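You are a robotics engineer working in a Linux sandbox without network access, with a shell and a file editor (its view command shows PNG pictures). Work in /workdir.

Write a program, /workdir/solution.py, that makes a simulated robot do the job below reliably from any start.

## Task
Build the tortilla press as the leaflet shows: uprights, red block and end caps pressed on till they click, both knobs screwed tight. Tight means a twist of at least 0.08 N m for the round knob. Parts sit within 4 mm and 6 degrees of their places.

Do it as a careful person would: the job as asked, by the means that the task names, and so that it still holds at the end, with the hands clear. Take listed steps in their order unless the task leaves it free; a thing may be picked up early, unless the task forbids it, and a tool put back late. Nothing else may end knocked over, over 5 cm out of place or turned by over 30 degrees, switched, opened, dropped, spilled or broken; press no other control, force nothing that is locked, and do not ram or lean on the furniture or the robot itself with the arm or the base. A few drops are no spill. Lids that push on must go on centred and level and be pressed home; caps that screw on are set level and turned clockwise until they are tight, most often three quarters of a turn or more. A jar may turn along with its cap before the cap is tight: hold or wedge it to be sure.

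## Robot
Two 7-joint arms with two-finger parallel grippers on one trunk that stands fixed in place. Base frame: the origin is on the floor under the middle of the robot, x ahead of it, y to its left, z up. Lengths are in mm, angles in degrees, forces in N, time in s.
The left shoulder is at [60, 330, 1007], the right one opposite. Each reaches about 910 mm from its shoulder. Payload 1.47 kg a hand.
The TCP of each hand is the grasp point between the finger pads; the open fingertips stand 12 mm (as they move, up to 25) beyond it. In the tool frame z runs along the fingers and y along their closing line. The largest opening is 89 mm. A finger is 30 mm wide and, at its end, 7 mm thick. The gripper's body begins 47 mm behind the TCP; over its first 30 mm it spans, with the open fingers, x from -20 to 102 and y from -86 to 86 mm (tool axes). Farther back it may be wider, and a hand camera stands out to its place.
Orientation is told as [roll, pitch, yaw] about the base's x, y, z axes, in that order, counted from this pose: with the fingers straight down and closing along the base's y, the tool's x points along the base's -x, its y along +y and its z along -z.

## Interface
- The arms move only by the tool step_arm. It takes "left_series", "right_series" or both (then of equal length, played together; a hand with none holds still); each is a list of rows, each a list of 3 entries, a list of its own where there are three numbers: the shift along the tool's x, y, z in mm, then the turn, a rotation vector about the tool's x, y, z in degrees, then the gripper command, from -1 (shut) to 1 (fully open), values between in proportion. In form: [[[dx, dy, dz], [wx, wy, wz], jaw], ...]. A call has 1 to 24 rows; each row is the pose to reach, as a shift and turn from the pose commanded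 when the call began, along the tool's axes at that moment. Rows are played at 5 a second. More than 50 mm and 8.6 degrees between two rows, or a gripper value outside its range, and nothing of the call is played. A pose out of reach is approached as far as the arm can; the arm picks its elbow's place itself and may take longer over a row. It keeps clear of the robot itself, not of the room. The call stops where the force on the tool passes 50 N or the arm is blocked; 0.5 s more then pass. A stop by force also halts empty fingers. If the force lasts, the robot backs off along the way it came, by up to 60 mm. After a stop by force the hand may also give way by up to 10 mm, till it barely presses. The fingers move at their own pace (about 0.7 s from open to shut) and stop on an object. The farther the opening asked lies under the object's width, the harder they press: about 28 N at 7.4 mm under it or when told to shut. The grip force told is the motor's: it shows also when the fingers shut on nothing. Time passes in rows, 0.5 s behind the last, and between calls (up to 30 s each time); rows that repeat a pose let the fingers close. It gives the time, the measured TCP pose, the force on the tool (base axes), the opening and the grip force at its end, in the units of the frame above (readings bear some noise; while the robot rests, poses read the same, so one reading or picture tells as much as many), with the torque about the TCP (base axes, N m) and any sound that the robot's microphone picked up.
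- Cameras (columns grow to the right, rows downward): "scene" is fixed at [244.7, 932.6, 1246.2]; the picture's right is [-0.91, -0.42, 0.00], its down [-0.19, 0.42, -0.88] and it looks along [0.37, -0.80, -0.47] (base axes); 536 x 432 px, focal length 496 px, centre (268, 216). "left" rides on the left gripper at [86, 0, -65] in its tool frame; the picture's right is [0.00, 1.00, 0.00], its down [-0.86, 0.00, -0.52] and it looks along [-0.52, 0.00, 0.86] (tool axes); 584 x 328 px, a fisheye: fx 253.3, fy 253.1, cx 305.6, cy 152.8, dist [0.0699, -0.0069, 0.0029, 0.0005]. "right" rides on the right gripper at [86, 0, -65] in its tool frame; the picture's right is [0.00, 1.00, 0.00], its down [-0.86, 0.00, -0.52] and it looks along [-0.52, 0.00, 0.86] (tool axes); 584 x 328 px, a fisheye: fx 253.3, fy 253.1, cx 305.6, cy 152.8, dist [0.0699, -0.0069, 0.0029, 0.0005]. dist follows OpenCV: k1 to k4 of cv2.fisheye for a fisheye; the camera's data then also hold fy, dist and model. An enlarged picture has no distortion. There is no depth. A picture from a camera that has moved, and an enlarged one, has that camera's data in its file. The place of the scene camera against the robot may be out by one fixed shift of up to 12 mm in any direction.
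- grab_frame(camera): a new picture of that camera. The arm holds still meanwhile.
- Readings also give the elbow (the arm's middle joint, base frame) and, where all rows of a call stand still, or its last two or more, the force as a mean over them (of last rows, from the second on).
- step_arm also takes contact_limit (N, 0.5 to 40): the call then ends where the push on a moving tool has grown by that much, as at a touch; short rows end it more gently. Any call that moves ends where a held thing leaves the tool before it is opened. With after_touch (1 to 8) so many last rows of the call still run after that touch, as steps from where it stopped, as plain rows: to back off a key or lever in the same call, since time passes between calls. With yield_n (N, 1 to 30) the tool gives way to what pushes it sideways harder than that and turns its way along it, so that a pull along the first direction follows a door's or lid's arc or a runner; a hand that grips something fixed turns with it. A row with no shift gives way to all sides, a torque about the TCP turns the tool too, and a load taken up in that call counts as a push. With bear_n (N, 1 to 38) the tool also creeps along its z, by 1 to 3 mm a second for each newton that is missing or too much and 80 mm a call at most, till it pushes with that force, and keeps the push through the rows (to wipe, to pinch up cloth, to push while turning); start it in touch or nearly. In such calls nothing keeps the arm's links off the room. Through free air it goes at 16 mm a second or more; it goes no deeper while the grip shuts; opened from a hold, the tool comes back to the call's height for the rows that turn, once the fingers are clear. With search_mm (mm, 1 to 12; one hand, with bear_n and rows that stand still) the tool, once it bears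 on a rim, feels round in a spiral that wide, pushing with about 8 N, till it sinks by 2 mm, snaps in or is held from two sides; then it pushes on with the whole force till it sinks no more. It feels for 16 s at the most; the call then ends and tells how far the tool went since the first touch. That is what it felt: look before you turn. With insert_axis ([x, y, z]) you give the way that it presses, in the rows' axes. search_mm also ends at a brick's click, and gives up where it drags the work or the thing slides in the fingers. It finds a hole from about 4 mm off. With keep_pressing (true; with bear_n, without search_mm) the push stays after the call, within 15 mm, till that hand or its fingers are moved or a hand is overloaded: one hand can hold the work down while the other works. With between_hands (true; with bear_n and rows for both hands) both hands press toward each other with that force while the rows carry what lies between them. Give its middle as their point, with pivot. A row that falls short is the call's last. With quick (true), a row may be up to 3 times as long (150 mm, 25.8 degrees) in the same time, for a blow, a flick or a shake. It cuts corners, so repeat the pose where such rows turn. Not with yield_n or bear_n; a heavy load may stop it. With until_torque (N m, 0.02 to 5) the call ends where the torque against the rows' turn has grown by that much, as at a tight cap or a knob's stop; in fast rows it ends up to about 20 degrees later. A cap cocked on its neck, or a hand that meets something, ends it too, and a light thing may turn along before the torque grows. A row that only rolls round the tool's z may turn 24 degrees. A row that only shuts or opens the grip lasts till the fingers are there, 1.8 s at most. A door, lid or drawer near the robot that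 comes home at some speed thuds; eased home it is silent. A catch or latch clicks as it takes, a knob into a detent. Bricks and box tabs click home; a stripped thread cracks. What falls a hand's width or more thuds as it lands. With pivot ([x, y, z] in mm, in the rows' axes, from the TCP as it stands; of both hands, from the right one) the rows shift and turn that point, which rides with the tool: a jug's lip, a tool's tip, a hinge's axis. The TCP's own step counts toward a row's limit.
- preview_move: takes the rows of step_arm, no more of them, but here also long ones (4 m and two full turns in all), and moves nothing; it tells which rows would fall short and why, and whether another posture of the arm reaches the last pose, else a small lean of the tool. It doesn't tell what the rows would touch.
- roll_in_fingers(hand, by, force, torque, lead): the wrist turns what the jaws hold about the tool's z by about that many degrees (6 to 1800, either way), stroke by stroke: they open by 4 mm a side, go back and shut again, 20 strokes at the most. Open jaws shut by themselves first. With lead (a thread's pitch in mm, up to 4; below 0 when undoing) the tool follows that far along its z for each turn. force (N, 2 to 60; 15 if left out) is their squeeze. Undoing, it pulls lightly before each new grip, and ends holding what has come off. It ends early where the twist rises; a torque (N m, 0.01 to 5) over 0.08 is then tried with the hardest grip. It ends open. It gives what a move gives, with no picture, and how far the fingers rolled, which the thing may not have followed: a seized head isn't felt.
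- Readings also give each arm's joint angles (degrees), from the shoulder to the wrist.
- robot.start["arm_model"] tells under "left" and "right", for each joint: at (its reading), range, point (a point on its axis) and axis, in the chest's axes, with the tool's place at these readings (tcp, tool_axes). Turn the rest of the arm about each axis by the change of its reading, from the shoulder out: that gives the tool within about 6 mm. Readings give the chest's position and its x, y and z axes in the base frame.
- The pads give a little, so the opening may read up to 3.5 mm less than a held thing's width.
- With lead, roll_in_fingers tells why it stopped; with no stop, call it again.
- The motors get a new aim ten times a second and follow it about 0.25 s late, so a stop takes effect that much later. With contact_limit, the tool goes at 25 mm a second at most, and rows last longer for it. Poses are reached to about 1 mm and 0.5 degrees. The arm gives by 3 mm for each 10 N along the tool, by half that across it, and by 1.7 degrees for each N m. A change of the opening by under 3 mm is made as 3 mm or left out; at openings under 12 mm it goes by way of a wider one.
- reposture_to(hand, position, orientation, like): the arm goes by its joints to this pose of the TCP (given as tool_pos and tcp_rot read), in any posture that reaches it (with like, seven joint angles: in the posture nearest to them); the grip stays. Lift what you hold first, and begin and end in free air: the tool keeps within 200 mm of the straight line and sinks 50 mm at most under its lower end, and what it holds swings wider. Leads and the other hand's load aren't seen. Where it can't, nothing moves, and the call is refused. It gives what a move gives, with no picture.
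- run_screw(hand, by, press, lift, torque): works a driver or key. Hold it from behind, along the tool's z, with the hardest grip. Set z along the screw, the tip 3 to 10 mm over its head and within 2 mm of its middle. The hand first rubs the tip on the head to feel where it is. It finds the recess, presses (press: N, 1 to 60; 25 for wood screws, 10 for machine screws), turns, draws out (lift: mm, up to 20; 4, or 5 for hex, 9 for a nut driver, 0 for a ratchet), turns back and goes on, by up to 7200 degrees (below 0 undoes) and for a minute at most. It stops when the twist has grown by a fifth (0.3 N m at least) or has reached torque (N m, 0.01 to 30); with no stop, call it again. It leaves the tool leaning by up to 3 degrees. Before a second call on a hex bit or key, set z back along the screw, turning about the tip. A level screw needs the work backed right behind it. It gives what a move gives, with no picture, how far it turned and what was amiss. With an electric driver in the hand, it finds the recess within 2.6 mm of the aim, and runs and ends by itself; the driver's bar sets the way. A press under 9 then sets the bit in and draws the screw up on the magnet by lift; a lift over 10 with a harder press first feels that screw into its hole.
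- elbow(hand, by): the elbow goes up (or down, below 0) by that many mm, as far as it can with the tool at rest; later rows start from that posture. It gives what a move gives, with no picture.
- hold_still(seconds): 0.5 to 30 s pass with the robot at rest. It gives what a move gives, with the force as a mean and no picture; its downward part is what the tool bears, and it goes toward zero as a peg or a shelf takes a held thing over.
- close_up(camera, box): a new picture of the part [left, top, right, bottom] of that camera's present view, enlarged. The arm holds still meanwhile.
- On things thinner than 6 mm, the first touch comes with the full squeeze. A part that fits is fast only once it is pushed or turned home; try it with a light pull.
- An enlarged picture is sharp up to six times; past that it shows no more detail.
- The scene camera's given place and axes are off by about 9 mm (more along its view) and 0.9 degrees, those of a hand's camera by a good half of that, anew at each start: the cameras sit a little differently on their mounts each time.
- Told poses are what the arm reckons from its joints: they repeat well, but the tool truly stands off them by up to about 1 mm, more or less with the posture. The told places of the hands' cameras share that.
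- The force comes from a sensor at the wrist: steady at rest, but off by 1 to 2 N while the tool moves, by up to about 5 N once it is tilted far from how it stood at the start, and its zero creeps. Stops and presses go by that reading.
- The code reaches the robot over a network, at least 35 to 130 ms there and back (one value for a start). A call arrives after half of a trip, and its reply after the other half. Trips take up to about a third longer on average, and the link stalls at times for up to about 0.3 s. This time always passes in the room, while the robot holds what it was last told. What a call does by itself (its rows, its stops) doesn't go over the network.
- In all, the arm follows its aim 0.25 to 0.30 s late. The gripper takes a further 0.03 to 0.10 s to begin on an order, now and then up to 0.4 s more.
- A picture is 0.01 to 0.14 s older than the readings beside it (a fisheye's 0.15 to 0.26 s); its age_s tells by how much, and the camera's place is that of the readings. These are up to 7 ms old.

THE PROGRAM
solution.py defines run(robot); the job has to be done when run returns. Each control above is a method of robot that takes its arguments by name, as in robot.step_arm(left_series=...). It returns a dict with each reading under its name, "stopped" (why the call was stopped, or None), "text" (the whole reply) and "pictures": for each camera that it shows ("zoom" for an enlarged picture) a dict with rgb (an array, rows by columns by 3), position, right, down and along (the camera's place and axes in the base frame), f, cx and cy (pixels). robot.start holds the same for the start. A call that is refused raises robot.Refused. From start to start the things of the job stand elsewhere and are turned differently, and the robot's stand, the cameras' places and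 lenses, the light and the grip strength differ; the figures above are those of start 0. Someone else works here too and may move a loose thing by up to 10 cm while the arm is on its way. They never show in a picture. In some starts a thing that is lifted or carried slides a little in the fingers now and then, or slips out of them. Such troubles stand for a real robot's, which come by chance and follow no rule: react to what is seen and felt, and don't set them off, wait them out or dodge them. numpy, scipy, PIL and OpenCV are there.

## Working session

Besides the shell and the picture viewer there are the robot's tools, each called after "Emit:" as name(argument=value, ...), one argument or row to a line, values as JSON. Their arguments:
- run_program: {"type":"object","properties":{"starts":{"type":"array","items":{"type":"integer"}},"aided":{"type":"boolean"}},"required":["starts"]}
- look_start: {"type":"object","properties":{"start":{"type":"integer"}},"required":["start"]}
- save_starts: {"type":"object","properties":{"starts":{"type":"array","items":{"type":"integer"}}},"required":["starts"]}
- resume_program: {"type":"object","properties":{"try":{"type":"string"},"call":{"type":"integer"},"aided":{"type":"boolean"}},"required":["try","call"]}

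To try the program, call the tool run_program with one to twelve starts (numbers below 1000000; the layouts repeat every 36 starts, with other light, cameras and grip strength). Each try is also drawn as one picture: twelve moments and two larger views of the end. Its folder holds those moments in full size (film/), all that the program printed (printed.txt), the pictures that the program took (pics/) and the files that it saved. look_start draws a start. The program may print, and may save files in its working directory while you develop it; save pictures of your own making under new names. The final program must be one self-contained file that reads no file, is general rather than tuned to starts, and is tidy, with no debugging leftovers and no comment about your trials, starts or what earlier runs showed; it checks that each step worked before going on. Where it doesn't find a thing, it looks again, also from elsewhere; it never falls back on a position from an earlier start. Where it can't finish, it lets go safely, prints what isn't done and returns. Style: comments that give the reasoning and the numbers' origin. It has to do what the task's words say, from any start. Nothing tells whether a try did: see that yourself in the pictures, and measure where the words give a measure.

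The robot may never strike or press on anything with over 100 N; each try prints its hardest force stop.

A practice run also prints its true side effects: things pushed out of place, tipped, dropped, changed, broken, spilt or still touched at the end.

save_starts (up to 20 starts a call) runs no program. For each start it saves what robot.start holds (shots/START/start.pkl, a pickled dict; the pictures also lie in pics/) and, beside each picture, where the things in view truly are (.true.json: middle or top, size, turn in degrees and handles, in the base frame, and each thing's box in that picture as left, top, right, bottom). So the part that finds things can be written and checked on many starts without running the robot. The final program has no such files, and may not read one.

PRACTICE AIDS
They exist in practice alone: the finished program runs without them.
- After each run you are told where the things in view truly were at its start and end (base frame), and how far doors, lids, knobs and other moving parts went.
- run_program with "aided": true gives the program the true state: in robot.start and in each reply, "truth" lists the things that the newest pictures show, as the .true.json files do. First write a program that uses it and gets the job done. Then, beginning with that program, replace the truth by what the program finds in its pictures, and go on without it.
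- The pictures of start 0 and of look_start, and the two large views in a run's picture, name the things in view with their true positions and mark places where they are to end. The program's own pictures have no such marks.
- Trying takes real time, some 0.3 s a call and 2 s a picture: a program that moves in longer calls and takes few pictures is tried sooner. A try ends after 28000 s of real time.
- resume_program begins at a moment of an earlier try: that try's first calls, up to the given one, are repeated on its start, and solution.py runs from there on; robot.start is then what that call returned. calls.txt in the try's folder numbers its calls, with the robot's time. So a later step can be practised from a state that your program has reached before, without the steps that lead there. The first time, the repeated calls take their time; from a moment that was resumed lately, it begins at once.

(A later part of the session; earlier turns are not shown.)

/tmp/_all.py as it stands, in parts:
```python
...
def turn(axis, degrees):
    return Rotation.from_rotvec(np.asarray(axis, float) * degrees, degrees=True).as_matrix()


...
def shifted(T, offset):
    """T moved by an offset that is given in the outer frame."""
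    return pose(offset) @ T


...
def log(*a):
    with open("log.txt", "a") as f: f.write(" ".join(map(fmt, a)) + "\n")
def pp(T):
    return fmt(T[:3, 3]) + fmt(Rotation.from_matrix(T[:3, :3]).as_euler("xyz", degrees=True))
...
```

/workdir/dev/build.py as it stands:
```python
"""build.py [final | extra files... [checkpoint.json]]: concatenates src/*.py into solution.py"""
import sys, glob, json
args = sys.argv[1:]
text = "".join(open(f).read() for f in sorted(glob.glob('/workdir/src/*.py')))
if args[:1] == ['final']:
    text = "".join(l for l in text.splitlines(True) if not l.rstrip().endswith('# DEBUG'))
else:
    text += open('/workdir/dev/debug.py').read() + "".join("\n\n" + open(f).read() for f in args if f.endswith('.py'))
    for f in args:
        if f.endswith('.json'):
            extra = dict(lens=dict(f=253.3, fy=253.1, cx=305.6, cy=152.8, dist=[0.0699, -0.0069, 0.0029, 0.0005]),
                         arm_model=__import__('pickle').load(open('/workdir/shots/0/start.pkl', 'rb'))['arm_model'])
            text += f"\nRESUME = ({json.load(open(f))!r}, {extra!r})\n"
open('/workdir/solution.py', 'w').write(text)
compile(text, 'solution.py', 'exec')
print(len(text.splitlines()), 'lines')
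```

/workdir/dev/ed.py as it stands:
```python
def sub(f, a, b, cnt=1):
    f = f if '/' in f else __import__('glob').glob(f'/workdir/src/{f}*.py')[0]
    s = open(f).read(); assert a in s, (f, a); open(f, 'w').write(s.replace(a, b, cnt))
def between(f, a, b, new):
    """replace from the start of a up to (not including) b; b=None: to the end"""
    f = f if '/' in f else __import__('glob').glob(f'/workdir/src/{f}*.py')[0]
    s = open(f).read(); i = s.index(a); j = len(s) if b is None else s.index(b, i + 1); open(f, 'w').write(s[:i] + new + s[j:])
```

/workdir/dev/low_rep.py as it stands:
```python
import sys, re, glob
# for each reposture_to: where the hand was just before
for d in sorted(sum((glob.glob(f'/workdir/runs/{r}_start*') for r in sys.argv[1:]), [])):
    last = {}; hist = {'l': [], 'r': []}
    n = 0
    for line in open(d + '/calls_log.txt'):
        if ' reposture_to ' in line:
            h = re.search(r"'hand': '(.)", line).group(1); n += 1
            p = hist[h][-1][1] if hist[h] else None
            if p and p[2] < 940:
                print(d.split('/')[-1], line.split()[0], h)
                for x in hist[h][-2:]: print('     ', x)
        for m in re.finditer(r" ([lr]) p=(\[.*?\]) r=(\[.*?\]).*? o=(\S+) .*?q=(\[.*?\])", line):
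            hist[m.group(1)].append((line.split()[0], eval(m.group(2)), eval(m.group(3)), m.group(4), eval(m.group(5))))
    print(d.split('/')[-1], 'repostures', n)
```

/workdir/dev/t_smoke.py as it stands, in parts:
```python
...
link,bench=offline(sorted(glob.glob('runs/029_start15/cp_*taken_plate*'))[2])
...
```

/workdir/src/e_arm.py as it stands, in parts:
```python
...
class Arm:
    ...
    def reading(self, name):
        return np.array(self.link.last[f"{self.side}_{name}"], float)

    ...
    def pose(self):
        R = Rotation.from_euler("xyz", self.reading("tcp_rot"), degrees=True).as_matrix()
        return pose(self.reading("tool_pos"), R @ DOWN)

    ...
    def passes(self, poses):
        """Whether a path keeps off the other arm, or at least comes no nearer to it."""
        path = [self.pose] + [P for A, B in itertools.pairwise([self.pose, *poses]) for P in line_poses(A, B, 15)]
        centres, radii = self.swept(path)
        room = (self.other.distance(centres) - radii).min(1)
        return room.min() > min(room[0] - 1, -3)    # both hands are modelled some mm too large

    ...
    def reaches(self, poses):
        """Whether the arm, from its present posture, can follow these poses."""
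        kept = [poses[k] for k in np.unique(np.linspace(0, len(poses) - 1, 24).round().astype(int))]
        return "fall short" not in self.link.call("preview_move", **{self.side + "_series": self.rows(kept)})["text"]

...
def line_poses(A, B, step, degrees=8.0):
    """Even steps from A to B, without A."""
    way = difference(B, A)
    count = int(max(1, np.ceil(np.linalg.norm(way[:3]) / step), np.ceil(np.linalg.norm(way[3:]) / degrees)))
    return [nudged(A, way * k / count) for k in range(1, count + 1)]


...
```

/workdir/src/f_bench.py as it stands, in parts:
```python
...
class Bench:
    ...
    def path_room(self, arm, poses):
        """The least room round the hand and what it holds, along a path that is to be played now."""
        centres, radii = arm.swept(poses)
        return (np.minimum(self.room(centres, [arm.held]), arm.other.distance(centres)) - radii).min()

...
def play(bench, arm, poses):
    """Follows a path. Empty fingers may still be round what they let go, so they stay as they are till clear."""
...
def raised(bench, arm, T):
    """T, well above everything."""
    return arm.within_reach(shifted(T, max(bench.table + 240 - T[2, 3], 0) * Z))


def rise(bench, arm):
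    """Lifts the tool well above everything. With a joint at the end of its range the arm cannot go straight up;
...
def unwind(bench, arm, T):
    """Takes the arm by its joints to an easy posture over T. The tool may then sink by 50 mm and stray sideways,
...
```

Emit:
run_program(
  starts=[7],
)

```text
start 7: the program ran to its end; ended at 98 s after 54 calls; force stops 0; side effects: none; picture: runs/037_start7/film.png
truly, at the start (base frame, mm): press base middle [640.0, 4.0, 757.0], turned 75.0 degrees; press plate middle [707.0, 443.0, 769.0], turned -179.0 degrees; press lever middle [599.0, -425.0, 768.0], turned 166.0 degrees; long pin middle [643.0, -267.0, 760.0], turned -90.0 degrees; short pin middle [637.0, -321.0, 760.0], turned -90.0 degrees; short cheek middle [725.0, 322.0, 759.0], turned 148.0 degrees; short cheek middle [487.0, 255.0, 759.0], turned -108.0 degrees; tall post middle [833.0, -278.0, 755.0], turned 132.0 degrees; tall post middle [772.0, -201.0, 749.0], turned -105.0 degrees; pressure block middle [730.0, 248.0, 769.0], turned 0.0 degrees; red end cap middle [518.0, -267.0, 760.0], turned -90.0 degrees; red end cap middle [519.0, -321.0, 760.0], turned -90.0 degrees; round knob middle [480.0, 317.0, 766.0], turned -150.0 degrees; round knob middle [560.0, 474.0, 756.0], turned -70.0 degrees; press plate board middle [640.0, 335.0, 750.0], turned -90.0 degrees; press lever board middle [635.0, -355.0, 750.0], turned -90.0 degrees
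truly, at the end (base frame, mm): press base middle [640.0, 4.0, 757.0], turned 75.0 degrees; press plate middle [707.0, 443.0, 769.0], turned -179.0 degrees; press lever middle [599.0, -425.0, 768.0], turned 166.0 degrees; long pin middle [643.0, -267.0, 760.0], turned -90.0 degrees; short pin middle [637.0, -321.0, 760.0], turned -90.0 degrees; short cheek middle [725.0, 322.0, 759.0], turned 148.0 degrees; short cheek middle [487.0, 255.0, 759.0], turned -108.0 degrees; tall post middle [833.0, -278.0, 755.0], turned 132.0 degrees; tall post middle [772.0, -201.0, 749.0], turned -105.0 degrees; pressure block middle [730.0, 248.0, 769.0], turned 0.0 degrees; red end cap middle [518.0, -267.0, 760.0], turned -90.0 degrees; red end cap middle [519.0, -321.0, 760.0], turned -90.0 degrees; round knob middle [480.0, 317.0, 766.0], turned -150.0 degrees; round knob middle [560.0, 474.0, 756.0], turned -70.0 degrees; press lever board middle [635.0, -355.0, 750.0], turned -90.0 degrees; press plate board middle [640.0, 335.0, 750.0], turned -90.0 degrees
```

```bash
cd /workdir && cat runs/037_start7/log.txt | cut -c1-200; grep -c . runs/037_start7/calls_log.txt; grep "preview" runs/037_start7/calls_log.txt | cut -c1-300 | head -30
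```

```text
case left True [471.7 78.3 843.2][-179.3 44.4 -173.4] [100.5 33.2 -47.1 128.2 117.6 -19.1 127.1] [128 65 -76 140 88 17 174]
   risen [470.9 78.4 982][-179.3 44.4 -173.4] [87.1 10.5 -34.7 116.6 128.9 -41.8 95.9]
unwind left [87.1 10.5 -34.7 116.6 128.9 -41.8 95.9] False
   unwound [399.6 399.9 1030.1][-179.9 -0.3 -60.2] [-9.8 -25.9 -1.6 131.4 -0.5 74.3 -71.3]
case left True [483.3 83.2 852.8][179.4 44.4 -173.9] [-79.6 -35.5 127.1 121.8 139 -18.3 102.1] [-53 -68 102 139 87 22 174]
   risen [483.5 83.5 981.5][179.6 44.3 -173.9] [-84.8 -14.4 132.6 113.6 136.4 -39 87.8]
unwind left [-84.8 -14.4 132.6 113.6 136.4 -39 87.8] False
   unwound [399.9 400.2 1029.8][180 0.1 -60.2] [-10.4 -25.7 -1 131.2 -0.6 74.5 -71.3]
case left True [642.3 239.4 843.9][-179.7 14.7 135.8] [16.9 55.4 -30.1 59.1 -140.6 -63.4 -59.6] [-56 89 97 105 -88 82 -174]
   risen [639.5 239.7 981.3][179.9 15.3 135.8] [12.9 60.8 -46.1 26.9 -128.7 -89.4 -49.7]
unwind left [12.9 60.8 -46.1 26.9 -128.7 -89.4 -49.7] False
   unwound [399.9 399.6 1029.6][180 0.2 -59.8] [-9.8 -25.6 -1.3 131.2 -0.8 74.5 -70.6]
case left True [578.2 287.9 850.8][179.3 14.8 135.8] [-69.6 98.1 103.5 120 -92.4 91 -175] [-70 98 104 120 -92 91 -174]
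   risen [578.1 288 981.5][179.2 14.8 135.8] [-64.3 87 117 110.8 -79 99.2 -174.7]
unwind left [-64.3 87 117 110.8 -79 99.2 -174.7] False
   unwound [399.5 400.3 1030.2][179.8 0 -59.8] [-10.5 -25.6 -1.1 131.1 -0.4 74.7 -71.1]
case left True [561.3 86.9 873.7][-179.5 0.2 93.3] [16.2 64.6 36 38.2 148.2 -83.7 -49.1] [18 63 29 39 154 -82 -51]
  rise left 4 [561.3 86.9 873.7][-179.5 0.2 93.3] [16.2 64.6 36 38.2 148.2 -83.7 -49.1] 10
   risen [561 86 982.4][-179.8 20.3 93.3] [-0.1 53.4 52.3 47.4 156.5 -79.9 -52.3]
unwind left [-0.1 53.4 52.3 47.4 156.5 -79.9 -52.3] False
   unwound [399.6 400.4 1030.2][-179.9 -0.2 -60.1] [-11.4 -25.8 -0.3 131.3 0 74.4 -71.8]
case right True [838.7 -239 881.1][-179.6 29.4 167.8] [-23.2 75.5 77.2 59.9 -94 67.4 -127.9] [43 85 -91 60 88 64 174]
   risen [830.6 -240.7 980.5][-179.7 29.3 167.8] [-21.9 68.4 81.8 55.6 -89 75.3 -132.7]
unwind right [-21.9 68.4 81.8 55.6 -89 75.3 -132.7] False
   unwound [399.6 -399.9 1030.1][180 -0.2 60.1] [-10.2 -25.8 -1.2 131.3 -0.4 74.4 -71.3]
case right True [547.8 -126.5 917.7][-171.3 2.8 -113.9] [42.5 40.7 -32.3 71.6 -161.6 -64.9 -54.2] [140 -86 -70 110 -88 105 -174]
   risen [547.9 -127.9 981.2][-171.3 2.8 -114] [43.1 41.1 -38 61.9 -158.6 -75.4 -55.4]
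unwind right [43.1 41.1 -38 61.9 -158.6 -75.4 -55.4] False
   unwound [400.1 -400.4 1029.9][-179.8 -0.1 59.9] [-9.6 -25.6 -1.8 131.1 -0.7 74.6 -71]
case right True [557.3 -86.9 918.2][-179.5 0.1 -83.4] [67 25 -47.8 101.6 20.7 62 95.5] [20 65 34 29 150 -91 -61]
   risen [557.1 -86.3 981.4][-179.3 0.2 -83.3] [67.3 21.3 -49 95.2 16.9 70.5 98.1]
unwind right [67.3 21.3 -49 95.2 16.9 70.5 98.1] False
   unwound [399.5 -399.7 1029.9][179.9 -0.2 59.8] [-9.8 -25.9 -1.6 131.5 -0.6 74.3 -70.8]
54
#3 t=0.0 preview_move {'left_series': 16} || every row is in reach
#5 t=5.9 preview_move {'right_series': 16} || every row is in reach
#9 t=15.7 preview_move {'left_series': 4} || every row is in reach
#14 t=26.8 preview_move {'left_series': 4} || every row is in reach
#19 t=37.3 preview_move {'left_series': 4} || every row is in reach
#24 t=49.0 preview_move {'left_series': 4} || every row is in reach
#29 t=59.6 preview_move {'left_series': 3} || left hand would fall short: row 2, 3 (row 2: joint 6 at its end (1 is at the shoulder); short by 23.0 mm and 0.0 degrees; another posture of the arm reaches the last pose)
#30 t=59.6 preview_move {'left_series': 5} || left hand would fall short: row 4, 5 (row 4: joint 6 at its end (1 is at the shoulder); short by 23.0 mm and 0.0 degrees; another posture of the arm reaches the last pose)
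#31 t=59.6 preview_move {'left_series': 5} || left hand would fall short: row 4, 5 (row 4: joint 6 at its end (1 is at the shoulder); short by 22.0 mm and 0.0 degrees; another posture of the arm reaches the last pose)
#32 t=59.6 preview_move {'left_series': 5} || left hand would fall short: row 1, 2, 3, 4, 5 (row 1: joint 6 at its end (1 is at the shoulder); short by 3.0 mm and 3.0 degrees; another posture of the arm reaches the last pose)
#33 t=59.6 preview_move {'left_series': 5} || every row is in reach
#36 t=66.0 preview_move {'left_series': 2} || every row is in reach
#40 t=71.3 preview_move {'right_series': 3} || every row is in reach
#45 t=80.8 preview_move {'right_series': 2} || every row is in reach
#50 t=91.8 preview_move {'right_series': 2} || every row is in reach
#53 t=97.1 preview_move {'right_series': 2} || every row is in reach
```

```bash
cd /workdir && cat > /tmp/p.py <<'EOF'
import sys; sys.path.insert(0, '/workdir/dev')
from ed import *
between('f', 'def rise(bench, arm):', 'def unwind(', '''def rise(bench, arm):
    """Lifts the tool well above everything. With a joint at the end of its range the arm cannot go straight up;
    then the hand turns or leans on the next 20 mm, whichever way frees that joint."""
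    play(bench, arm, line_poses(arm.pose, raised(bench, arm, arm.pose), 45))
    for by, axis, sign in itertools.product((20, 45, 70), (Z, Y, X), (1, -1)):
        start = arm.pose
        if raised(bench, arm, start)[2, 3] < start[2, 3] + 25:
            return
        turned = shifted(start, 20 * Z) @ pose(rotation=turn(axis, sign * by))
        path = line_poses(start, turned, 45) + line_poses(turned, raised(bench, arm, turned), 45)
        room = min(bench.path_room(arm, [start]) - 1, 10)
        log("  rise", arm.side, by, axis, sign, pp(start), arm.reading("joint angles"), room, bench.path_room(arm, path))  # DEBUG
        if bench.path_room(arm, path) > room and arm.passes(path) and arm.reaches(path):
            play(bench, arm, path)


''')
EOF
python3 /tmp/p.py && python3 dev/lint.py && python3 dev/t_smoke.py | tail -3 | cut -c1-160 && python3 dev/build.py
```

```text
undefined []
unused defs []
unused globals []
unused attrs set()
2743 lines; lengths over 120/130/140: [0, 0, 0]
['for shape in KIT:   # a part that is taken to lie elsewhere might be run into, o']
1.1918768882751465
   right step_arm [27, 27] jaw 0.05 [566.1 -32.8 918.3][-180 45 -174.7]
   right step_arm [0, 4, 4, 4, 4, 4, 4, 4, 0] jaw -1.0 [591.5 -30.4 918.3][-180 0 -180]
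2937 lines
```

Emit:
run_program(
  starts=[20,18,6,7,19,2,36,40],
)

```text
start 20: the program ran to its end; ended at 2493 s after 1377 calls; force stops 0; side effects: none; picture: runs/038_start20/film.png
truly, at the start (base frame, mm): press base middle [574.0, -27.0, 757.0], turned 88.0 degrees; press plate middle [603.0, 409.0, 769.0], turned 12.0 degrees; press lever middle [551.0, -500.0, 768.0], turned 50.0 degrees; long pin middle [597.0, -299.0, 760.0], turned -90.0 degrees; short pin middle [590.0, -353.0, 760.0], turned -90.0 degrees; short cheek middle [453.0, 431.0, 754.0], turned -63.0 degrees; short cheek middle [417.0, 282.0, 756.0], turned -1.0 degrees; tall post middle [791.0, -332.0, 749.0], turned 19.0 degrees; tall post middle [713.0, -225.0, 749.0], turned -109.0 degrees; pressure block middle [680.0, 198.0, 769.0], turned 0.0 degrees; red end cap middle [472.0, -298.0, 760.0], turned -90.0 degrees; red end cap middle [472.0, -352.0, 760.0], turned -90.0 degrees; round knob middle [501.0, 269.0, 766.0], turned -103.0 degrees; round knob middle [684.0, 281.0, 766.0], turned -14.0 degrees; press lever board middle [588.0, -387.0, 750.0], turned -90.0 degrees; press plate board middle [590.0, 285.0, 750.0], turned -90.0 degrees
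truly, at the end (base frame, mm): press base middle [560.0, -17.0, 757.0], turned -84.0 degrees; press plate middle [557.0, 6.0, 793.0], turned -84.0 degrees; press lever middle [560.0, -10.0, 851.0], turned -84.0 degrees; long pin middle [546.0, 88.0, 800.0], turned -84.0 degrees; short pin middle [569.0, -122.0, 845.0], turned -83.0 degrees; short cheek middle [580.0, 91.0, 786.0], turned 96.0 degrees; short cheek middle [517.0, 84.0, 786.0], turned 96.0 degrees; tall post middle [547.0, -124.0, 808.0], turned 96.0 degrees; tall post middle [596.0, -119.0, 808.0], turned 96.0 degrees; pressure block middle [558.0, -1.0, 816.0], turned -84.0 degrees; red end cap middle [599.0, 93.0, 800.0], turned -84.0 degrees; red end cap middle [615.0, -117.0, 845.0], turned -83.0 degrees; round knob middle [549.0, 99.0, 874.0], turned -103.0 degrees; round knob middle [511.0, -66.0, 806.0], turned 91.0 degrees; press lever board middle [588.0, -387.0, 750.0], turned -90.0 degrees; press plate board middle [590.0, 285.0, 750.0], turned -90.0 degrees
The press is built.

start 18: the program ran to its end; ended at 2733 s after 1445 calls; force stops 0; side effects: none; picture: runs/038_start18/film.png
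truly, at the start (base frame, mm): press base middle [625.0, -6.0, 757.0], turned -92.0 degrees; press plate middle [681.0, 417.0, 769.0], turned -66.0 degrees; press lever middle [593.0, -431.0, 768.0], turned -12.0 degrees; long pin middle [641.0, -245.0, 760.0], turned -85.0 degrees; short pin middle [639.0, -299.0, 760.0], turned -85.0 degrees; short cheek middle [555.0, 380.0, 759.0], turned 165.0 degrees; short cheek middle [476.0, 405.0, 759.0], turned 176.0 degrees; tall post middle [837.0, -363.0, 754.0], turned -162.0 degrees; tall post middle [859.0, -290.0, 749.0], turned -156.0 degrees; pressure block middle [799.0, 243.0, 766.0], turned -97.0 degrees; red end cap middle [517.0, -256.0, 760.0], turned -85.0 degrees; red end cap middle [521.0, -310.0, 760.0], turned -85.0 degrees; round knob middle [514.0, 297.0, 766.0], turned -88.0 degrees; round knob middle [638.0, 245.0, 766.0], turned 46.0 degrees; press lever board middle [640.0, -333.0, 750.0], turned -85.0 degrees; press plate board middle [640.0, 335.0, 750.0], turned -90.0 degrees
truly, at the end (base frame, mm): press base middle [556.0, -24.0, 757.0], turned -91.0 degrees; press plate middle [557.0, -1.0, 793.0], turned -91.0 degrees; press lever middle [556.0, -17.0, 851.0], turned -91.0 degrees; long pin middle [555.0, 82.0, 800.0], turned -91.0 degrees; short pin middle [552.0, -128.0, 845.0], turned -91.0 degrees; short cheek middle [589.0, 80.0, 786.0], turned 89.0 degrees; short cheek middle [525.0, 81.0, 786.0], turned 89.0 degrees; tall post middle [530.0, -129.0, 808.0], turned 89.0 degrees; tall post middle [580.0, -129.0, 808.0], turned 90.0 degrees; pressure block middle [556.0, -8.0, 816.0], turned -91.0 degrees; red end cap middle [608.0, 81.0, 800.0], turned -91.0 degrees; red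 end cap middle [598.0, -129.0, 845.0], turned -91.0 degrees; round knob middle [558.0, 93.0, 874.0], turned -92.0 degrees; round knob middle [502.0, -67.0, 806.0], turned 54.0 degrees; press plate board middle [640.0, 335.0, 750.0], turned -90.0 degrees; press lever board middle [640.0, -333.0, 750.0], turned -85.0 degrees
The press is built.

start 6: the program ran to its end; ended at 2390 s after 1313 calls; force stops 0; side effects: none; picture: runs/038_start6/film.png
truly, at the start (base frame, mm): press base middle [508.0, -137.0, 757.0], turned -84.0 degrees; press plate middle [691.0, 267.0, 769.0], turned -180.0 degrees; press lever middle [577.0, -642.0, 766.0], turned -91.0 degrees; long pin middle [549.0, -397.0, 760.0], turned -90.0 degrees; short pin middle [542.0, -451.0, 760.0], turned -90.0 degrees; short cheek middle [460.0, 328.0, 755.0], turned 161.0 degrees; short cheek middle [544.0, 207.0, 759.0], turned -172.0 degrees; tall post middle [709.0, -317.0, 752.0], turned -118.0 degrees; tall post middle [765.0, -476.0, 749.0], turned -14.0 degrees; pressure block middle [630.0, 98.0, 769.0], turned 0.0 degrees; red end cap middle [424.0, -397.0, 760.0], turned -90.0 degrees; red end cap middle [424.0, -451.0, 760.0], turned -90.0 degrees; round knob middle [380.0, 176.0, 766.0], turned -37.0 degrees; round knob middle [520.0, 97.0, 766.0], turned 90.0 degrees; press plate board middle [540.0, 185.0, 750.0], turned -90.0 degrees; cork rest middle [630.0, 98.0, 758.0], turned -90.0 degrees
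truly, at the end (base frame, mm): press base middle [532.0, -123.0, 757.0], turned -92.0 degrees; press plate middle [533.0, -102.0, 793.0], turned -92.0 degrees; press lever middle [532.0, -117.0, 851.0], turned -92.0 degrees; long pin middle [533.0, -19.0, 800.0], turned -92.0 degrees; short pin middle [526.0, -229.0, 845.0], turned -92.0 degrees; short cheek middle [503.0, -17.0, 786.0], turned 88.0 degrees; short cheek middle [567.0, -19.0, 786.0], turned 88.0 degrees; tall post middle [554.0, -229.0, 808.0], turned 88.0 degrees; tall post middle [504.0, -227.0, 808.0], turned 88.0 degrees; pressure block middle [533.0, -110.0, 816.0], turned -92.0 degrees; red end cap middle [586.0, -20.0, 800.0], turned -92.0 degrees; red end cap middle [572.0, -230.0, 845.0], turned -92.0 degrees; round knob middle [535.0, -8.0, 874.0], turned -1.0 degrees; round knob middle [478.0, -168.0, 806.0], turned -40.0 degrees; press lever board middle [540.0, -485.0, 750.0], turned -90.0 degrees; press plate board middle [540.0, 185.0, 750.0], turned -90.0 degrees
the plate: the left arm cannot get to its place
the long pin: the right hand finds no way to its place
The press is built.

start 7: the program ran to its end; ended at 2469 s after 1343 calls; force stops 0; side effects: none; picture: runs/038_start7/film.png
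truly, at the start (base frame, mm): press base middle [640.0, 4.0, 757.0], turned 75.0 degrees; press plate middle [707.0, 443.0, 769.0], turned -179.0 degrees; press lever middle [599.0, -425.0, 768.0], turned 166.0 degrees; long pin middle [643.0, -267.0, 760.0], turned -90.0 degrees; short pin middle [637.0, -321.0, 760.0], turned -90.0 degrees; short cheek middle [725.0, 322.0, 759.0], turned 148.0 degrees; short cheek middle [487.0, 255.0, 759.0], turned -108.0 degrees; tall post middle [833.0, -278.0, 755.0], turned 132.0 degrees; tall post middle [772.0, -201.0, 749.0], turned -105.0 degrees; pressure block middle [730.0, 248.0, 769.0], turned 0.0 degrees; red end cap middle [518.0, -267.0, 760.0], turned -90.0 degrees; red end cap middle [519.0, -321.0, 760.0], turned -90.0 degrees; round knob middle [480.0, 317.0, 766.0], turned -150.0 degrees; round knob middle [560.0, 474.0, 756.0], turned -70.0 degrees; press plate board middle [640.0, 335.0, 750.0], turned -90.0 degrees; press lever board middle [635.0, -355.0, 750.0], turned -90.0 degrees
truly, at the end (base frame, mm): press base middle [566.0, -20.0, 757.0], turned -84.0 degrees; press plate middle [564.0, 1.0, 793.0], turned -84.0 degrees; press lever middle [565.0, -14.0, 851.0], turned -84.0 degrees; long pin middle [552.0, 84.0, 800.0], turned -84.0 degrees; short pin middle [574.0, -125.0, 845.0], turned -84.0 degrees; short cheek middle [523.0, 82.0, 786.0], turned 96.0 degrees; short cheek middle [587.0, 88.0, 786.0], turned 96.0 degrees; tall post middle [552.0, -127.0, 808.0], turned 96.0 degrees; tall post middle [601.0, -121.0, 808.0], turned 96.0 degrees; pressure block middle [565.0, -6.0, 816.0], turned -84.0 degrees; red end cap middle [620.0, -120.0, 845.0], turned -84.0 degrees; red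 end cap middle [605.0, 89.0, 800.0], turned -84.0 degrees; round knob middle [518.0, -71.0, 806.0], turned -179.0 degrees; round knob middle [553.0, 95.0, 874.0], turned -70.0 degrees; press lever board middle [635.0, -355.0, 750.0], turned -90.0 degrees; press plate board middle [640.0, 335.0, 750.0], turned -90.0 degrees
the block: the left arm cannot get to its place
The press is built.

start 19: the program ran to its end; ended at 2597 s after 1425 calls; force stops 0; side effects: none; picture: runs/038_start19/film.png
truly, at the start (base frame, mm): press base middle [503.0, -25.0, 757.0], turned -49.0 degrees; press plate middle [532.0, 315.0, 769.0], turned 0.0 degrees; press lever middle [524.0, -479.0, 768.0], turned -142.0 degrees; long pin middle [499.0, -297.0, 760.0], turned -90.0 degrees; short pin middle [492.0, -351.0, 760.0], turned -90.0 degrees; short cheek middle [522.0, 430.0, 755.0], turned -160.0 degrees; short cheek middle [317.0, 305.0, 756.0], turned 179.0 degrees; tall post middle [697.0, -379.0, 749.0], turned 160.0 degrees; tall post middle [666.0, -327.0, 756.0], turned 168.0 degrees; pressure block middle [580.0, 198.0, 769.0], turned 0.0 degrees; red end cap middle [374.0, -297.0, 760.0], turned -90.0 degrees; red end cap middle [374.0, -351.0, 760.0], turned -90.0 degrees; round knob middle [357.0, 220.0, 766.0], turned 56.0 degrees; round knob middle [470.0, 197.0, 766.0], turned 90.0 degrees; press plate board middle [490.0, 285.0, 750.0], turned -90.0 degrees; cork rest middle [580.0, 198.0, 758.0], turned -90.0 degrees
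truly, at the end (base frame, mm): press base middle [536.0, -21.0, 757.0], turned -87.0 degrees; press plate middle [536.0, 2.0, 793.0], turned -87.0 degrees; press lever middle [536.0, -15.0, 851.0], turned -86.0 degrees; long pin middle [527.0, 83.0, 800.0], turned -87.0 degrees; short pin middle [541.0, -127.0, 845.0], turned -86.0 degrees; short cheek middle [562.0, 86.0, 786.0], turned 94.0 degrees; short cheek middle [498.0, 82.0, 786.0], turned 93.0 degrees; tall post middle [568.0, -124.0, 808.0], turned 94.0 degrees; tall post middle [518.0, -127.0, 808.0], turned 93.0 degrees; pressure block middle [536.0, -6.0, 816.0], turned -87.0 degrees; red end cap middle [587.0, -124.0, 845.0], turned -86.0 degrees; red end cap middle [580.0, 87.0, 800.0], turned -87.0 degrees; round knob middle [529.0, 94.0, 874.0], turned 62.0 degrees; round knob middle [487.0, -69.0, 806.0], turned -33.0 degrees; press lever board middle [490.0, -385.0, 750.0], turned -90.0 degrees; press plate board middle [490.0, 285.0, 750.0], turned -90.0 degrees
The press is built.

start 2: the program ran to its end; ended at 2349 s after 1337 calls; force stops 1, the hardest at 50 N; side effects: none; picture: runs/038_start2/film.png
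truly, at the start (base frame, mm): press base middle [531.0, -56.0, 757.0], turned -115.0 degrees; press plate middle [568.0, 373.0, 769.0], turned 140.0 degrees; press lever middle [626.0, -524.0, 767.0], turned 123.0 degrees; long pin middle [549.0, -297.0, 760.0], turned -90.0 degrees; short pin middle [542.0, -351.0, 760.0], turned -90.0 degrees; short cheek middle [381.0, 295.0, 759.0], turned 176.0 degrees; short cheek middle [376.0, 429.0, 755.0], turned 164.0 degrees; tall post middle [734.0, -354.0, 754.0], turned -16.0 degrees; tall post middle [702.0, -245.0, 756.0], turned 11.0 degrees; pressure block middle [432.0, 213.0, 766.0], turned 1.0 degrees; red end cap middle [424.0, -297.0, 760.0], turned -90.0 degrees; red end cap middle [424.0, -351.0, 760.0], turned -90.0 degrees; round knob middle [567.0, 205.0, 766.0], turned 24.0 degrees; round knob middle [696.0, 201.0, 766.0], turned -28.0 degrees; press plate board middle [540.0, 285.0, 750.0], turned -90.0 degrees; cork rest middle [630.0, 198.0, 758.0], turned -90.0 degrees
truly, at the end (base frame, mm): press base middle [547.0, -21.0, 757.0], turned -96.0 degrees; press plate middle [550.0, 3.0, 793.0], turned -96.0 degrees; press lever middle [548.0, -15.0, 851.0], turned -95.0 degrees; long pin middle [556.0, 85.0, 800.0], turned -96.0 degrees; short pin middle [534.0, -126.0, 845.0], turned -96.0 degrees; short cheek middle [526.0, 87.0, 786.0], turned 84.0 degrees; short cheek middle [590.0, 80.0, 786.0], turned 84.0 degrees; tall post middle [512.0, -123.0, 808.0], turned 84.0 degrees; tall post middle [562.0, -128.0, 808.0], turned 84.0 degrees; pressure block middle [549.0, -4.0, 816.0], turned 83.0 degrees; red end cap middle [580.0, -131.0, 845.0], turned -96.0 degrees; red end cap middle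 [608.0, 79.0, 800.0], turned -96.0 degrees; round knob middle [559.0, 94.0, 874.0], turned 33.0 degrees; round knob middle [490.0, -58.0, 806.0], turned -34.0 degrees; press lever board middle [540.0, -385.0, 750.0], turned -90.0 degrees; press plate board middle [540.0, 285.0, 750.0], turned -90.0 degrees
the lever: the lever does not go between the uprights
The press is built.

start 36: the program ran to its end; ended at 2568 s after 1384 calls; force stops 0; side effects: none; picture: runs/038_start36/film.png
truly, at the start (base frame, mm): press base middle [651.0, 66.0, 757.0], turned 76.0 degrees; press plate middle [660.0, 489.0, 769.0], turned 59.0 degrees; press lever middle [626.0, -433.0, 767.0], turned 66.0 degrees; long pin middle [649.0, -197.0, 760.0], turned -90.0 degrees; short pin middle [642.0, -251.0, 760.0], turned -90.0 degrees; short cheek middle [465.0, 414.0, 757.0], turned 128.0 degrees; short cheek middle [596.0, 330.0, 759.0], turned -174.0 degrees; tall post middle [861.0, -269.0, 749.0], turned -165.0 degrees; tall post middle [758.0, -142.0, 749.0], turned 84.0 degrees; pressure block middle [730.0, 298.0, 769.0], turned 0.0 degrees; red end cap middle [524.0, -197.0, 760.0], turned -90.0 degrees; red end cap middle [524.0, -251.0, 760.0], turned -90.0 degrees; round knob middle [510.0, 528.0, 756.0], turned -82.0 degrees; round knob middle [516.0, 311.0, 766.0], turned 75.0 degrees; press plate board middle [640.0, 385.0, 750.0], turned -90.0 degrees
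truly, at the end (base frame, mm): press base middle [571.0, 31.0, 757.0], turned -87.0 degrees; press plate middle [570.0, 51.0, 793.0], turned -87.0 degrees; press lever middle [569.0, 38.0, 851.0], turned -87.0 degrees; long pin middle [563.0, 134.0, 800.0], turned -87.0 degrees; short pin middle [574.0, -74.0, 845.0], turned -87.0 degrees; short cheek middle [533.0, 134.0, 786.0], turned 93.0 degrees; short cheek middle [597.0, 137.0, 786.0], turned 94.0 degrees; tall post middle [552.0, -76.0, 808.0], turned 93.0 degrees; tall post middle [602.0, -73.0, 808.0], turned 93.0 degrees; pressure block middle [570.0, 44.0, 816.0], turned -88.0 degrees; red end cap middle [620.0, -72.0, 845.0], turned -87.0 degrees; red end cap middle [616.0, 137.0, 800.0], turned -87.0 degrees; round knob middle [520.0, -18.0, 806.0], turned -30.0 degrees; round knob middle [563.0, 147.0, 874.0], turned 80.0 degrees; press plate board middle [640.0, 385.0, 750.0], turned -90.0 degrees; press lever board middle [640.0, -285.0, 750.0], turned -90.0 degrees
the block: the left arm cannot get to its place
The press is built.

start 40: the program ran to its end; ended at 2688 s after 1532 calls; force stops 0; side effects: none; picture: runs/038_start40/film.png
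truly, at the start (base frame, mm): press base middle [572.0, 37.0, 757.0], turned 105.0 degrees; press plate middle [641.0, 479.0, 769.0], turned -6.0 degrees; press lever middle [499.0, -437.0, 763.0], turned -18.0 degrees; long pin middle [605.0, -196.0, 760.0], turned -93.0 degrees; short pin middle [595.0, -250.0, 760.0], turned -93.0 degrees; short cheek middle [430.0, 414.0, 759.0], turned -5.0 degrees; short cheek middle [493.0, 330.0, 759.0], turned 157.0 degrees; tall post middle [766.0, -267.0, 756.0], turned -2.0 degrees; tall post middle [769.0, -129.0, 755.0], turned -23.0 degrees; pressure block middle [417.0, 309.0, 756.0], turned -155.0 degrees; red end cap middle [480.0, -189.0, 760.0], turned -93.0 degrees; red end cap middle [477.0, -243.0, 760.0], turned -93.0 degrees; round knob middle [455.0, 502.0, 766.0], turned -40.0 degrees; round knob middle [827.0, 291.0, 753.0], turned -153.0 degrees; press plate board middle [590.0, 385.0, 750.0], turned -90.0 degrees; cork rest middle [680.0, 298.0, 758.0], turned -90.0 degrees
truly, at the end (base frame, mm): press base middle [549.0, 31.0, 757.0], turned -97.0 degrees; press plate middle [551.0, 52.0, 793.0], turned -97.0 degrees; press lever middle [550.0, 37.0, 851.0], turned -97.0 degrees; long pin middle [558.0, 135.0, 800.0], turned -97.0 degrees; short pin middle [534.0, -74.0, 845.0], turned -97.0 degrees; short cheek middle [529.0, 139.0, 786.0], turned 83.0 degrees; short cheek middle [593.0, 131.0, 786.0], turned 83.0 degrees; tall post middle [511.0, -70.0, 808.0], turned 83.0 degrees; tall post middle [561.0, -76.0, 808.0], turned 83.0 degrees; pressure block middle [550.0, 44.0, 816.0], turned -98.0 degrees; red end cap middle [579.0, -80.0, 845.0], turned -97.0 degrees; red end cap middle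 [611.0, 128.0, 800.0], turned -97.0 degrees; round knob middle [489.0, -9.0, 806.0], turned 21.0 degrees; round knob middle [563.0, 145.0, 874.0], turned -115.0 degrees; press plate board middle [590.0, 385.0, 750.0], turned -90.0 degrees; press lever board middle [590.0, -283.0, 750.0], turned -93.0 degrees
the second post: the right hand finds no way to its place
The press is built.
```

```bash
cd /workdir; python3 dev/low_rep.py 038; for s in 20 18 6 7 19 2 36 40; do echo "== $s"; grep -h "  rise\|TROUBLE" runs/038_start$s/log.txt | cut -c1-190; done
```

```text
038_start18 repostures 47
038_start19 repostures 30
038_start2 repostures 34
038_start20 repostures 49
038_start36 repostures 37
038_start40 repostures 51
038_start6 repostures 49
038_start7 repostures 40
== 20
  rise left 20 [0 0 1] 1 [494.6 83.6 889.6][179.9 45.1 -174.1] [128.1 70.9 -85.5 138.9 84 27.8 174.9] 10 49.86
== 18
  rise left 20 [0 0 1] 1 [642.3 239.2 844.8][179.7 15 135.9] [-55.5 93.1 100.2 104.9 -91.9 85.7 -175.1] 10 46.14
  rise left 20 [0 0 1] -1 [642.3 239.2 844.8][179.7 15 135.9] [-55.5 93.1 100.2 104.9 -91.9 85.7 -175.1] 10 45.22
  rise left 20 [0 0 1] 1 [577.5 286.9 849][-179.8 14.9 136] [-71.5 88.9 98.5 119.8 -85.8 81.9 -175.3] 10 63.50
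  rise left 20 [0 0 1] -1 [577.5 286.9 849][-179.8 14.9 136] [-71.5 88.9 98.5 119.8 -85.8 81.9 -175.3] 10 70.86
  rise right 20 [0 0 1] 1 [833.7 -240 927.2][179.9 29.7 167.2] [43.7 82.8 -95.6 60.2 88.9 68.9 175.4] 10 137.41
  rise right 20 [0 0 1] -1 [833.7 -240 927.2][179.9 29.7 167.2] [43.7 82.8 -95.6 60.2 88.9 68.9 175.4] 10 135.49
== 6
  rise left 20 [0 0 1] 1 [487.1 -12.4 892.7][178.4 44.2 174.7] [-51.9 -70.9 95.8 129.4 80.7 29.4 175.2] 10 53.05
TROUBLE the post slipped out of the fingers
TROUBLE the plate the left arm cannot get to its place
TROUBLE the long pin the right hand finds no way to its place
== 7
TROUBLE the left hand finds no way to its place
TROUBLE the block the left arm cannot get to its place
== 19
== 2
  rise right 20 [0 0 1] 1 [550.6 -127.9 948.4][-171 3.2 -115.4] [140.7 -83.2 -67.8 107.9 -85.9 106.5 -175.1] 10 64.91
TROUBLE the lever slipped out of the fingers
TROUBLE the lever the lever does not go between the uprights
== 36
  rise left 20 [0 0 1] 1 [589.3 136.8 894.8][-179.2 -0.2 -85.1] [12.1 71.5 56 24.8 127.7 -93 127.4] 10 77.47
  rise left 20 [0 0 1] -1 [589.3 136.8 894.8][-179.2 -0.2 -85.1] [12.1 71.5 56 24.8 127.7 -93 127.4] 10 77.36
  rise left 20 [0 1 0] 1 [589.3 136.8 894.8][-179.2 -0.2 -85.1] [12.1 71.5 56 24.8 127.7 -93 127.4] 10 76.96
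  rise right 20 [0 0 1] 1 [811.6 -352.1 952.9][174.5 30.2 -162.7] [-43.7 86.9 105.9 66.8 -90.7 75.4 -175.7] 10 104.58
  rise right 20 [0 0 1] 1 [551.7 -79.3 930.6][-179.7 0.2 -85.2] [21.7 65.3 33 24.7 150.4 -93.2 -60] 10 48.86
  rise right 20 [0 0 1] -1 [551.7 -79.3 930.6][-179.7 0.2 -85.2] [21.7 65.3 33 24.7 150.4 -93.2 -60] 10 48.88
  rise right 20 [0 1 0] 1 [551.7 -79.3 930.6][-179.7 0.2 -85.2] [21.7 65.3 33 24.7 150.4 -93.2 -60] 10 47.74
  rise right 20 [0 1 0] -1 [551.7 -79.3 930.6][-179.7 0.2 -85.2] [21.7 65.3 33 24.7 150.4 -93.2 -60] 10 47.68
TROUBLE the block the left arm cannot get to its place
== 40
TROUBLE the post slipped out of the fingers
TROUBLE the second post the right hand finds no way to its place
```

```bash
cd /workdir && grep -n -i "passed 50\|50 N\|force" runs/038_start2/calls_log.txt | grep -v "contact_limit" | cut -c1-420 | head; cat dev/ends.py
```

```text
1151:#1151 t=1834.0 roll_in_fingers {'hand': 'left', 'by': 48, 'torque': 0.15, 'lead': 1} l p=[488.6, -58.4, 838.7] r=[0.2, -0.1, 177.3] F=[-2.4, -0.1, 0.5] M=[-0.06, -0.17, -0.01] o=28.5 g=27.4 q=[36, 29, 8, 100, -4, 51, 42] || stops so far: 1, the hardest at 50 N | stopped: the force on the tool passed its limit at 50 N (the readings are from after the stop); the commanded pose is now the measured one | fingers rol
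1153:#1153 t=1841.4 roll_in_fingers {'hand': 'left', 'by': 48, 'torque': 0.15, 'lead': 1} l p=[489.1, -60.5, 840.4] r=[0.2, -0.1, 128.8] F=[-1.4, 0.7, 0.6] M=[-0.11, -0.21, -0.01] o=41.5 g=0.0 q=[28, 30, 16, 99, -10, 52, -2] || stops so far: 1, the hardest at 50 N | fingers rolled: 48.0 | strokes: 1
1155:#1155 t=1849.2 roll_in_fingers {'hand': 'left', 'by': 48, 'torque': 0.15, 'lead': 1} l p=[488.5, -59.2, 838.8] r=[-0.4, 0.1, 129.1] F=[-1.7, 0.8, 0.6] M=[-0.11, -0.26, -0.02] o=42.0 g=0.0 q=[29, 30, 16, 100, -10, 52, -2] || stops so far: 1, the hardest at 50 N | fingers rolled: 48.0 | strokes: 1
1157:#1157 t=1857.1 roll_in_fingers {'hand': 'left', 'by': 48, 'torque': 0.15, 'lead': 1} l p=[488.6, -58.9, 839.4] r=[0.3, 0.2, 129.3] F=[-1.7, 0.6, 0.6] M=[-0.09, -0.25, -0.02] o=42.0 g=0.1 q=[28, 30, 16, 100, -10, 52, -2] || stops so far: 1, the hardest at 50 N | fingers rolled: 48.0 | strokes: 1
1159:#1159 t=1865.0 roll_in_fingers {'hand': 'left', 'by': 48, 'torque': 0.15, 'lead': 1} l p=[488.6, -59.6, 838.2] r=[-0.4, 0.0, 128.7] F=[-1.6, 0.6, 0.6] M=[-0.1, -0.23, -0.02] o=42.0 g=0.2 q=[28, 30, 16, 100, -11, 52, -2] || stops so far: 1, the hardest at 50 N | fingers rolled: 48.0 | strokes: 1
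1161:#1161 t=1873.1 roll_in_fingers {'hand': 'left', 'by': 48, 'torque': 0.15, 'lead': 1} l p=[488.4, -59.4, 838.9] r=[0.1, -0.1, 129.3] F=[-1.7, 0.6, 0.6] M=[-0.08, -0.24, -0.02] o=42.0 g=0.2 q=[28, 30, 16, 100, -10, 52, -2] || stops so far: 1, the hardest at 50 N | fingers rolled: 48.0 | strokes: 1
1163:#1163 t=1881.8 roll_in_fingers {'hand': 'left', 'by': 48, 'torque': 0.15, 'lead': 1} l p=[488.5, -59.4, 838.2] r=[0.3, 0.0, 129.0] F=[-1.6, 0.8, 0.5] M=[-0.12, -0.24, -0.01] o=42.0 g=0.2 q=[28, 30, 16, 100, -10, 52, -2] || stops so far: 1, the hardest at 50 N | fingers rolled: 48.0 | strokes: 1
1165:#1165 t=1889.9 roll_in_fingers {'hand': 'left', 'by': 48, 'torque': 0.15, 'lead': 1} l p=[488.1, -59.8, 838.7] r=[-0.3, 0.1, 128.7] F=[-1.7, 0.6, 0.6] M=[-0.09, -0.25, -0.02] o=42.0 g=0.0 q=[28, 30, 16, 100, -11, 52, -2] || stops so far: 1, the hardest at 50 N | fingers rolled: 48.0 | strokes: 1
1167:#1167 t=1898.0 roll_in_fingers {'hand': 'left', 'by': 48, 'torque': 0.15, 'lead': 1} l p=[488.9, -59.5, 838.4] r=[0.2, 0.0, 128.9] F=[-1.5, 0.9, 0.7] M=[-0.14, -0.22, -0.02] o=42.0 g=0.0 q=[28, 30, 16, 100, -10, 52, -2] || stops so far: 1, the hardest at 50 N | fingers rolled: 48.0 | strokes: 1
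1169:#1169 t=1906.1 roll_in_fingers {'hand': 'left', 'by': 48, 'torque': 0.15, 'lead': 1} l p=[488.2, -59.6, 839.3] r=[0.1, 0.1, 129.0] F=[-1.4, 0.9, 0.6] M=[-0.12, -0.2, -0.01] o=41.5 g=0.0 q=[28, 30, 16, 100, -10, 52, -2] || stops so far: 1, the hardest at 50 N | fingers rolled: 48.0 | strokes: 1
"""stdin: one line a start: START then 14 x (x y z yaw) in the order of the reply (base plate lever lpin spin cheek cheek post post block cap cap knob knob)"""
import sys, numpy as np
N = dict(plate=[(-22.5,0,19)], lever=[(-7.5,0,76.7)], lpin=[(-105,-2,26.5)], spin=[(105,-2,71.2)], cheek=[(-105,32,12),(-105,-32,12)], post=[(105,25,34),(105,-25,34)],
         block=[(-15,0,41.5)], cap=[(-105,50,26.5),(105,43,71.2)], knob=[(45,-53,30.5),(-117.5,0,100.2)])
order = "plate lever lpin spin cheek cheek post post block cap cap knob knob".split()
for line in sys.stdin:
    if not line.strip(): continue
    v = np.array(line.replace(",", " ").split(), float); s, v = int(v[0]), v[1:].reshape(14, 4)
    yaw = v[0, 3] + np.mean((v[5:9, 3] - v[0, 3] + 90) % 180 - 90) * 0.8
    c, n = np.cos(np.radians(yaw)), np.sin(np.radians(yaw)); out = []
    for name, (x, y, z, a) in zip(order, v[1:]):
        d = np.array([x, y, z]) - v[0, :3]; p = np.array([c*d[0] + n*d[1], -n*d[0] + c*d[1], d[2] - 17])
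        e = min((p - q for q in N[name]), key=np.linalg.norm); period = 360 if name in ("plate", "lever") else 180
        out.append((np.linalg.norm(e), name, e.round(1).tolist(), 0 if name == "knob" else abs((a - yaw + period/2) % period - period/2)))
    out.sort(reverse=True)
    print(s, "worst:", "; ".join(f"{n} {d:.1f} {e}" for d, n, e, _ in out[:3]), f"| worst angle {max(o[3] for o in out):.1f}")
```

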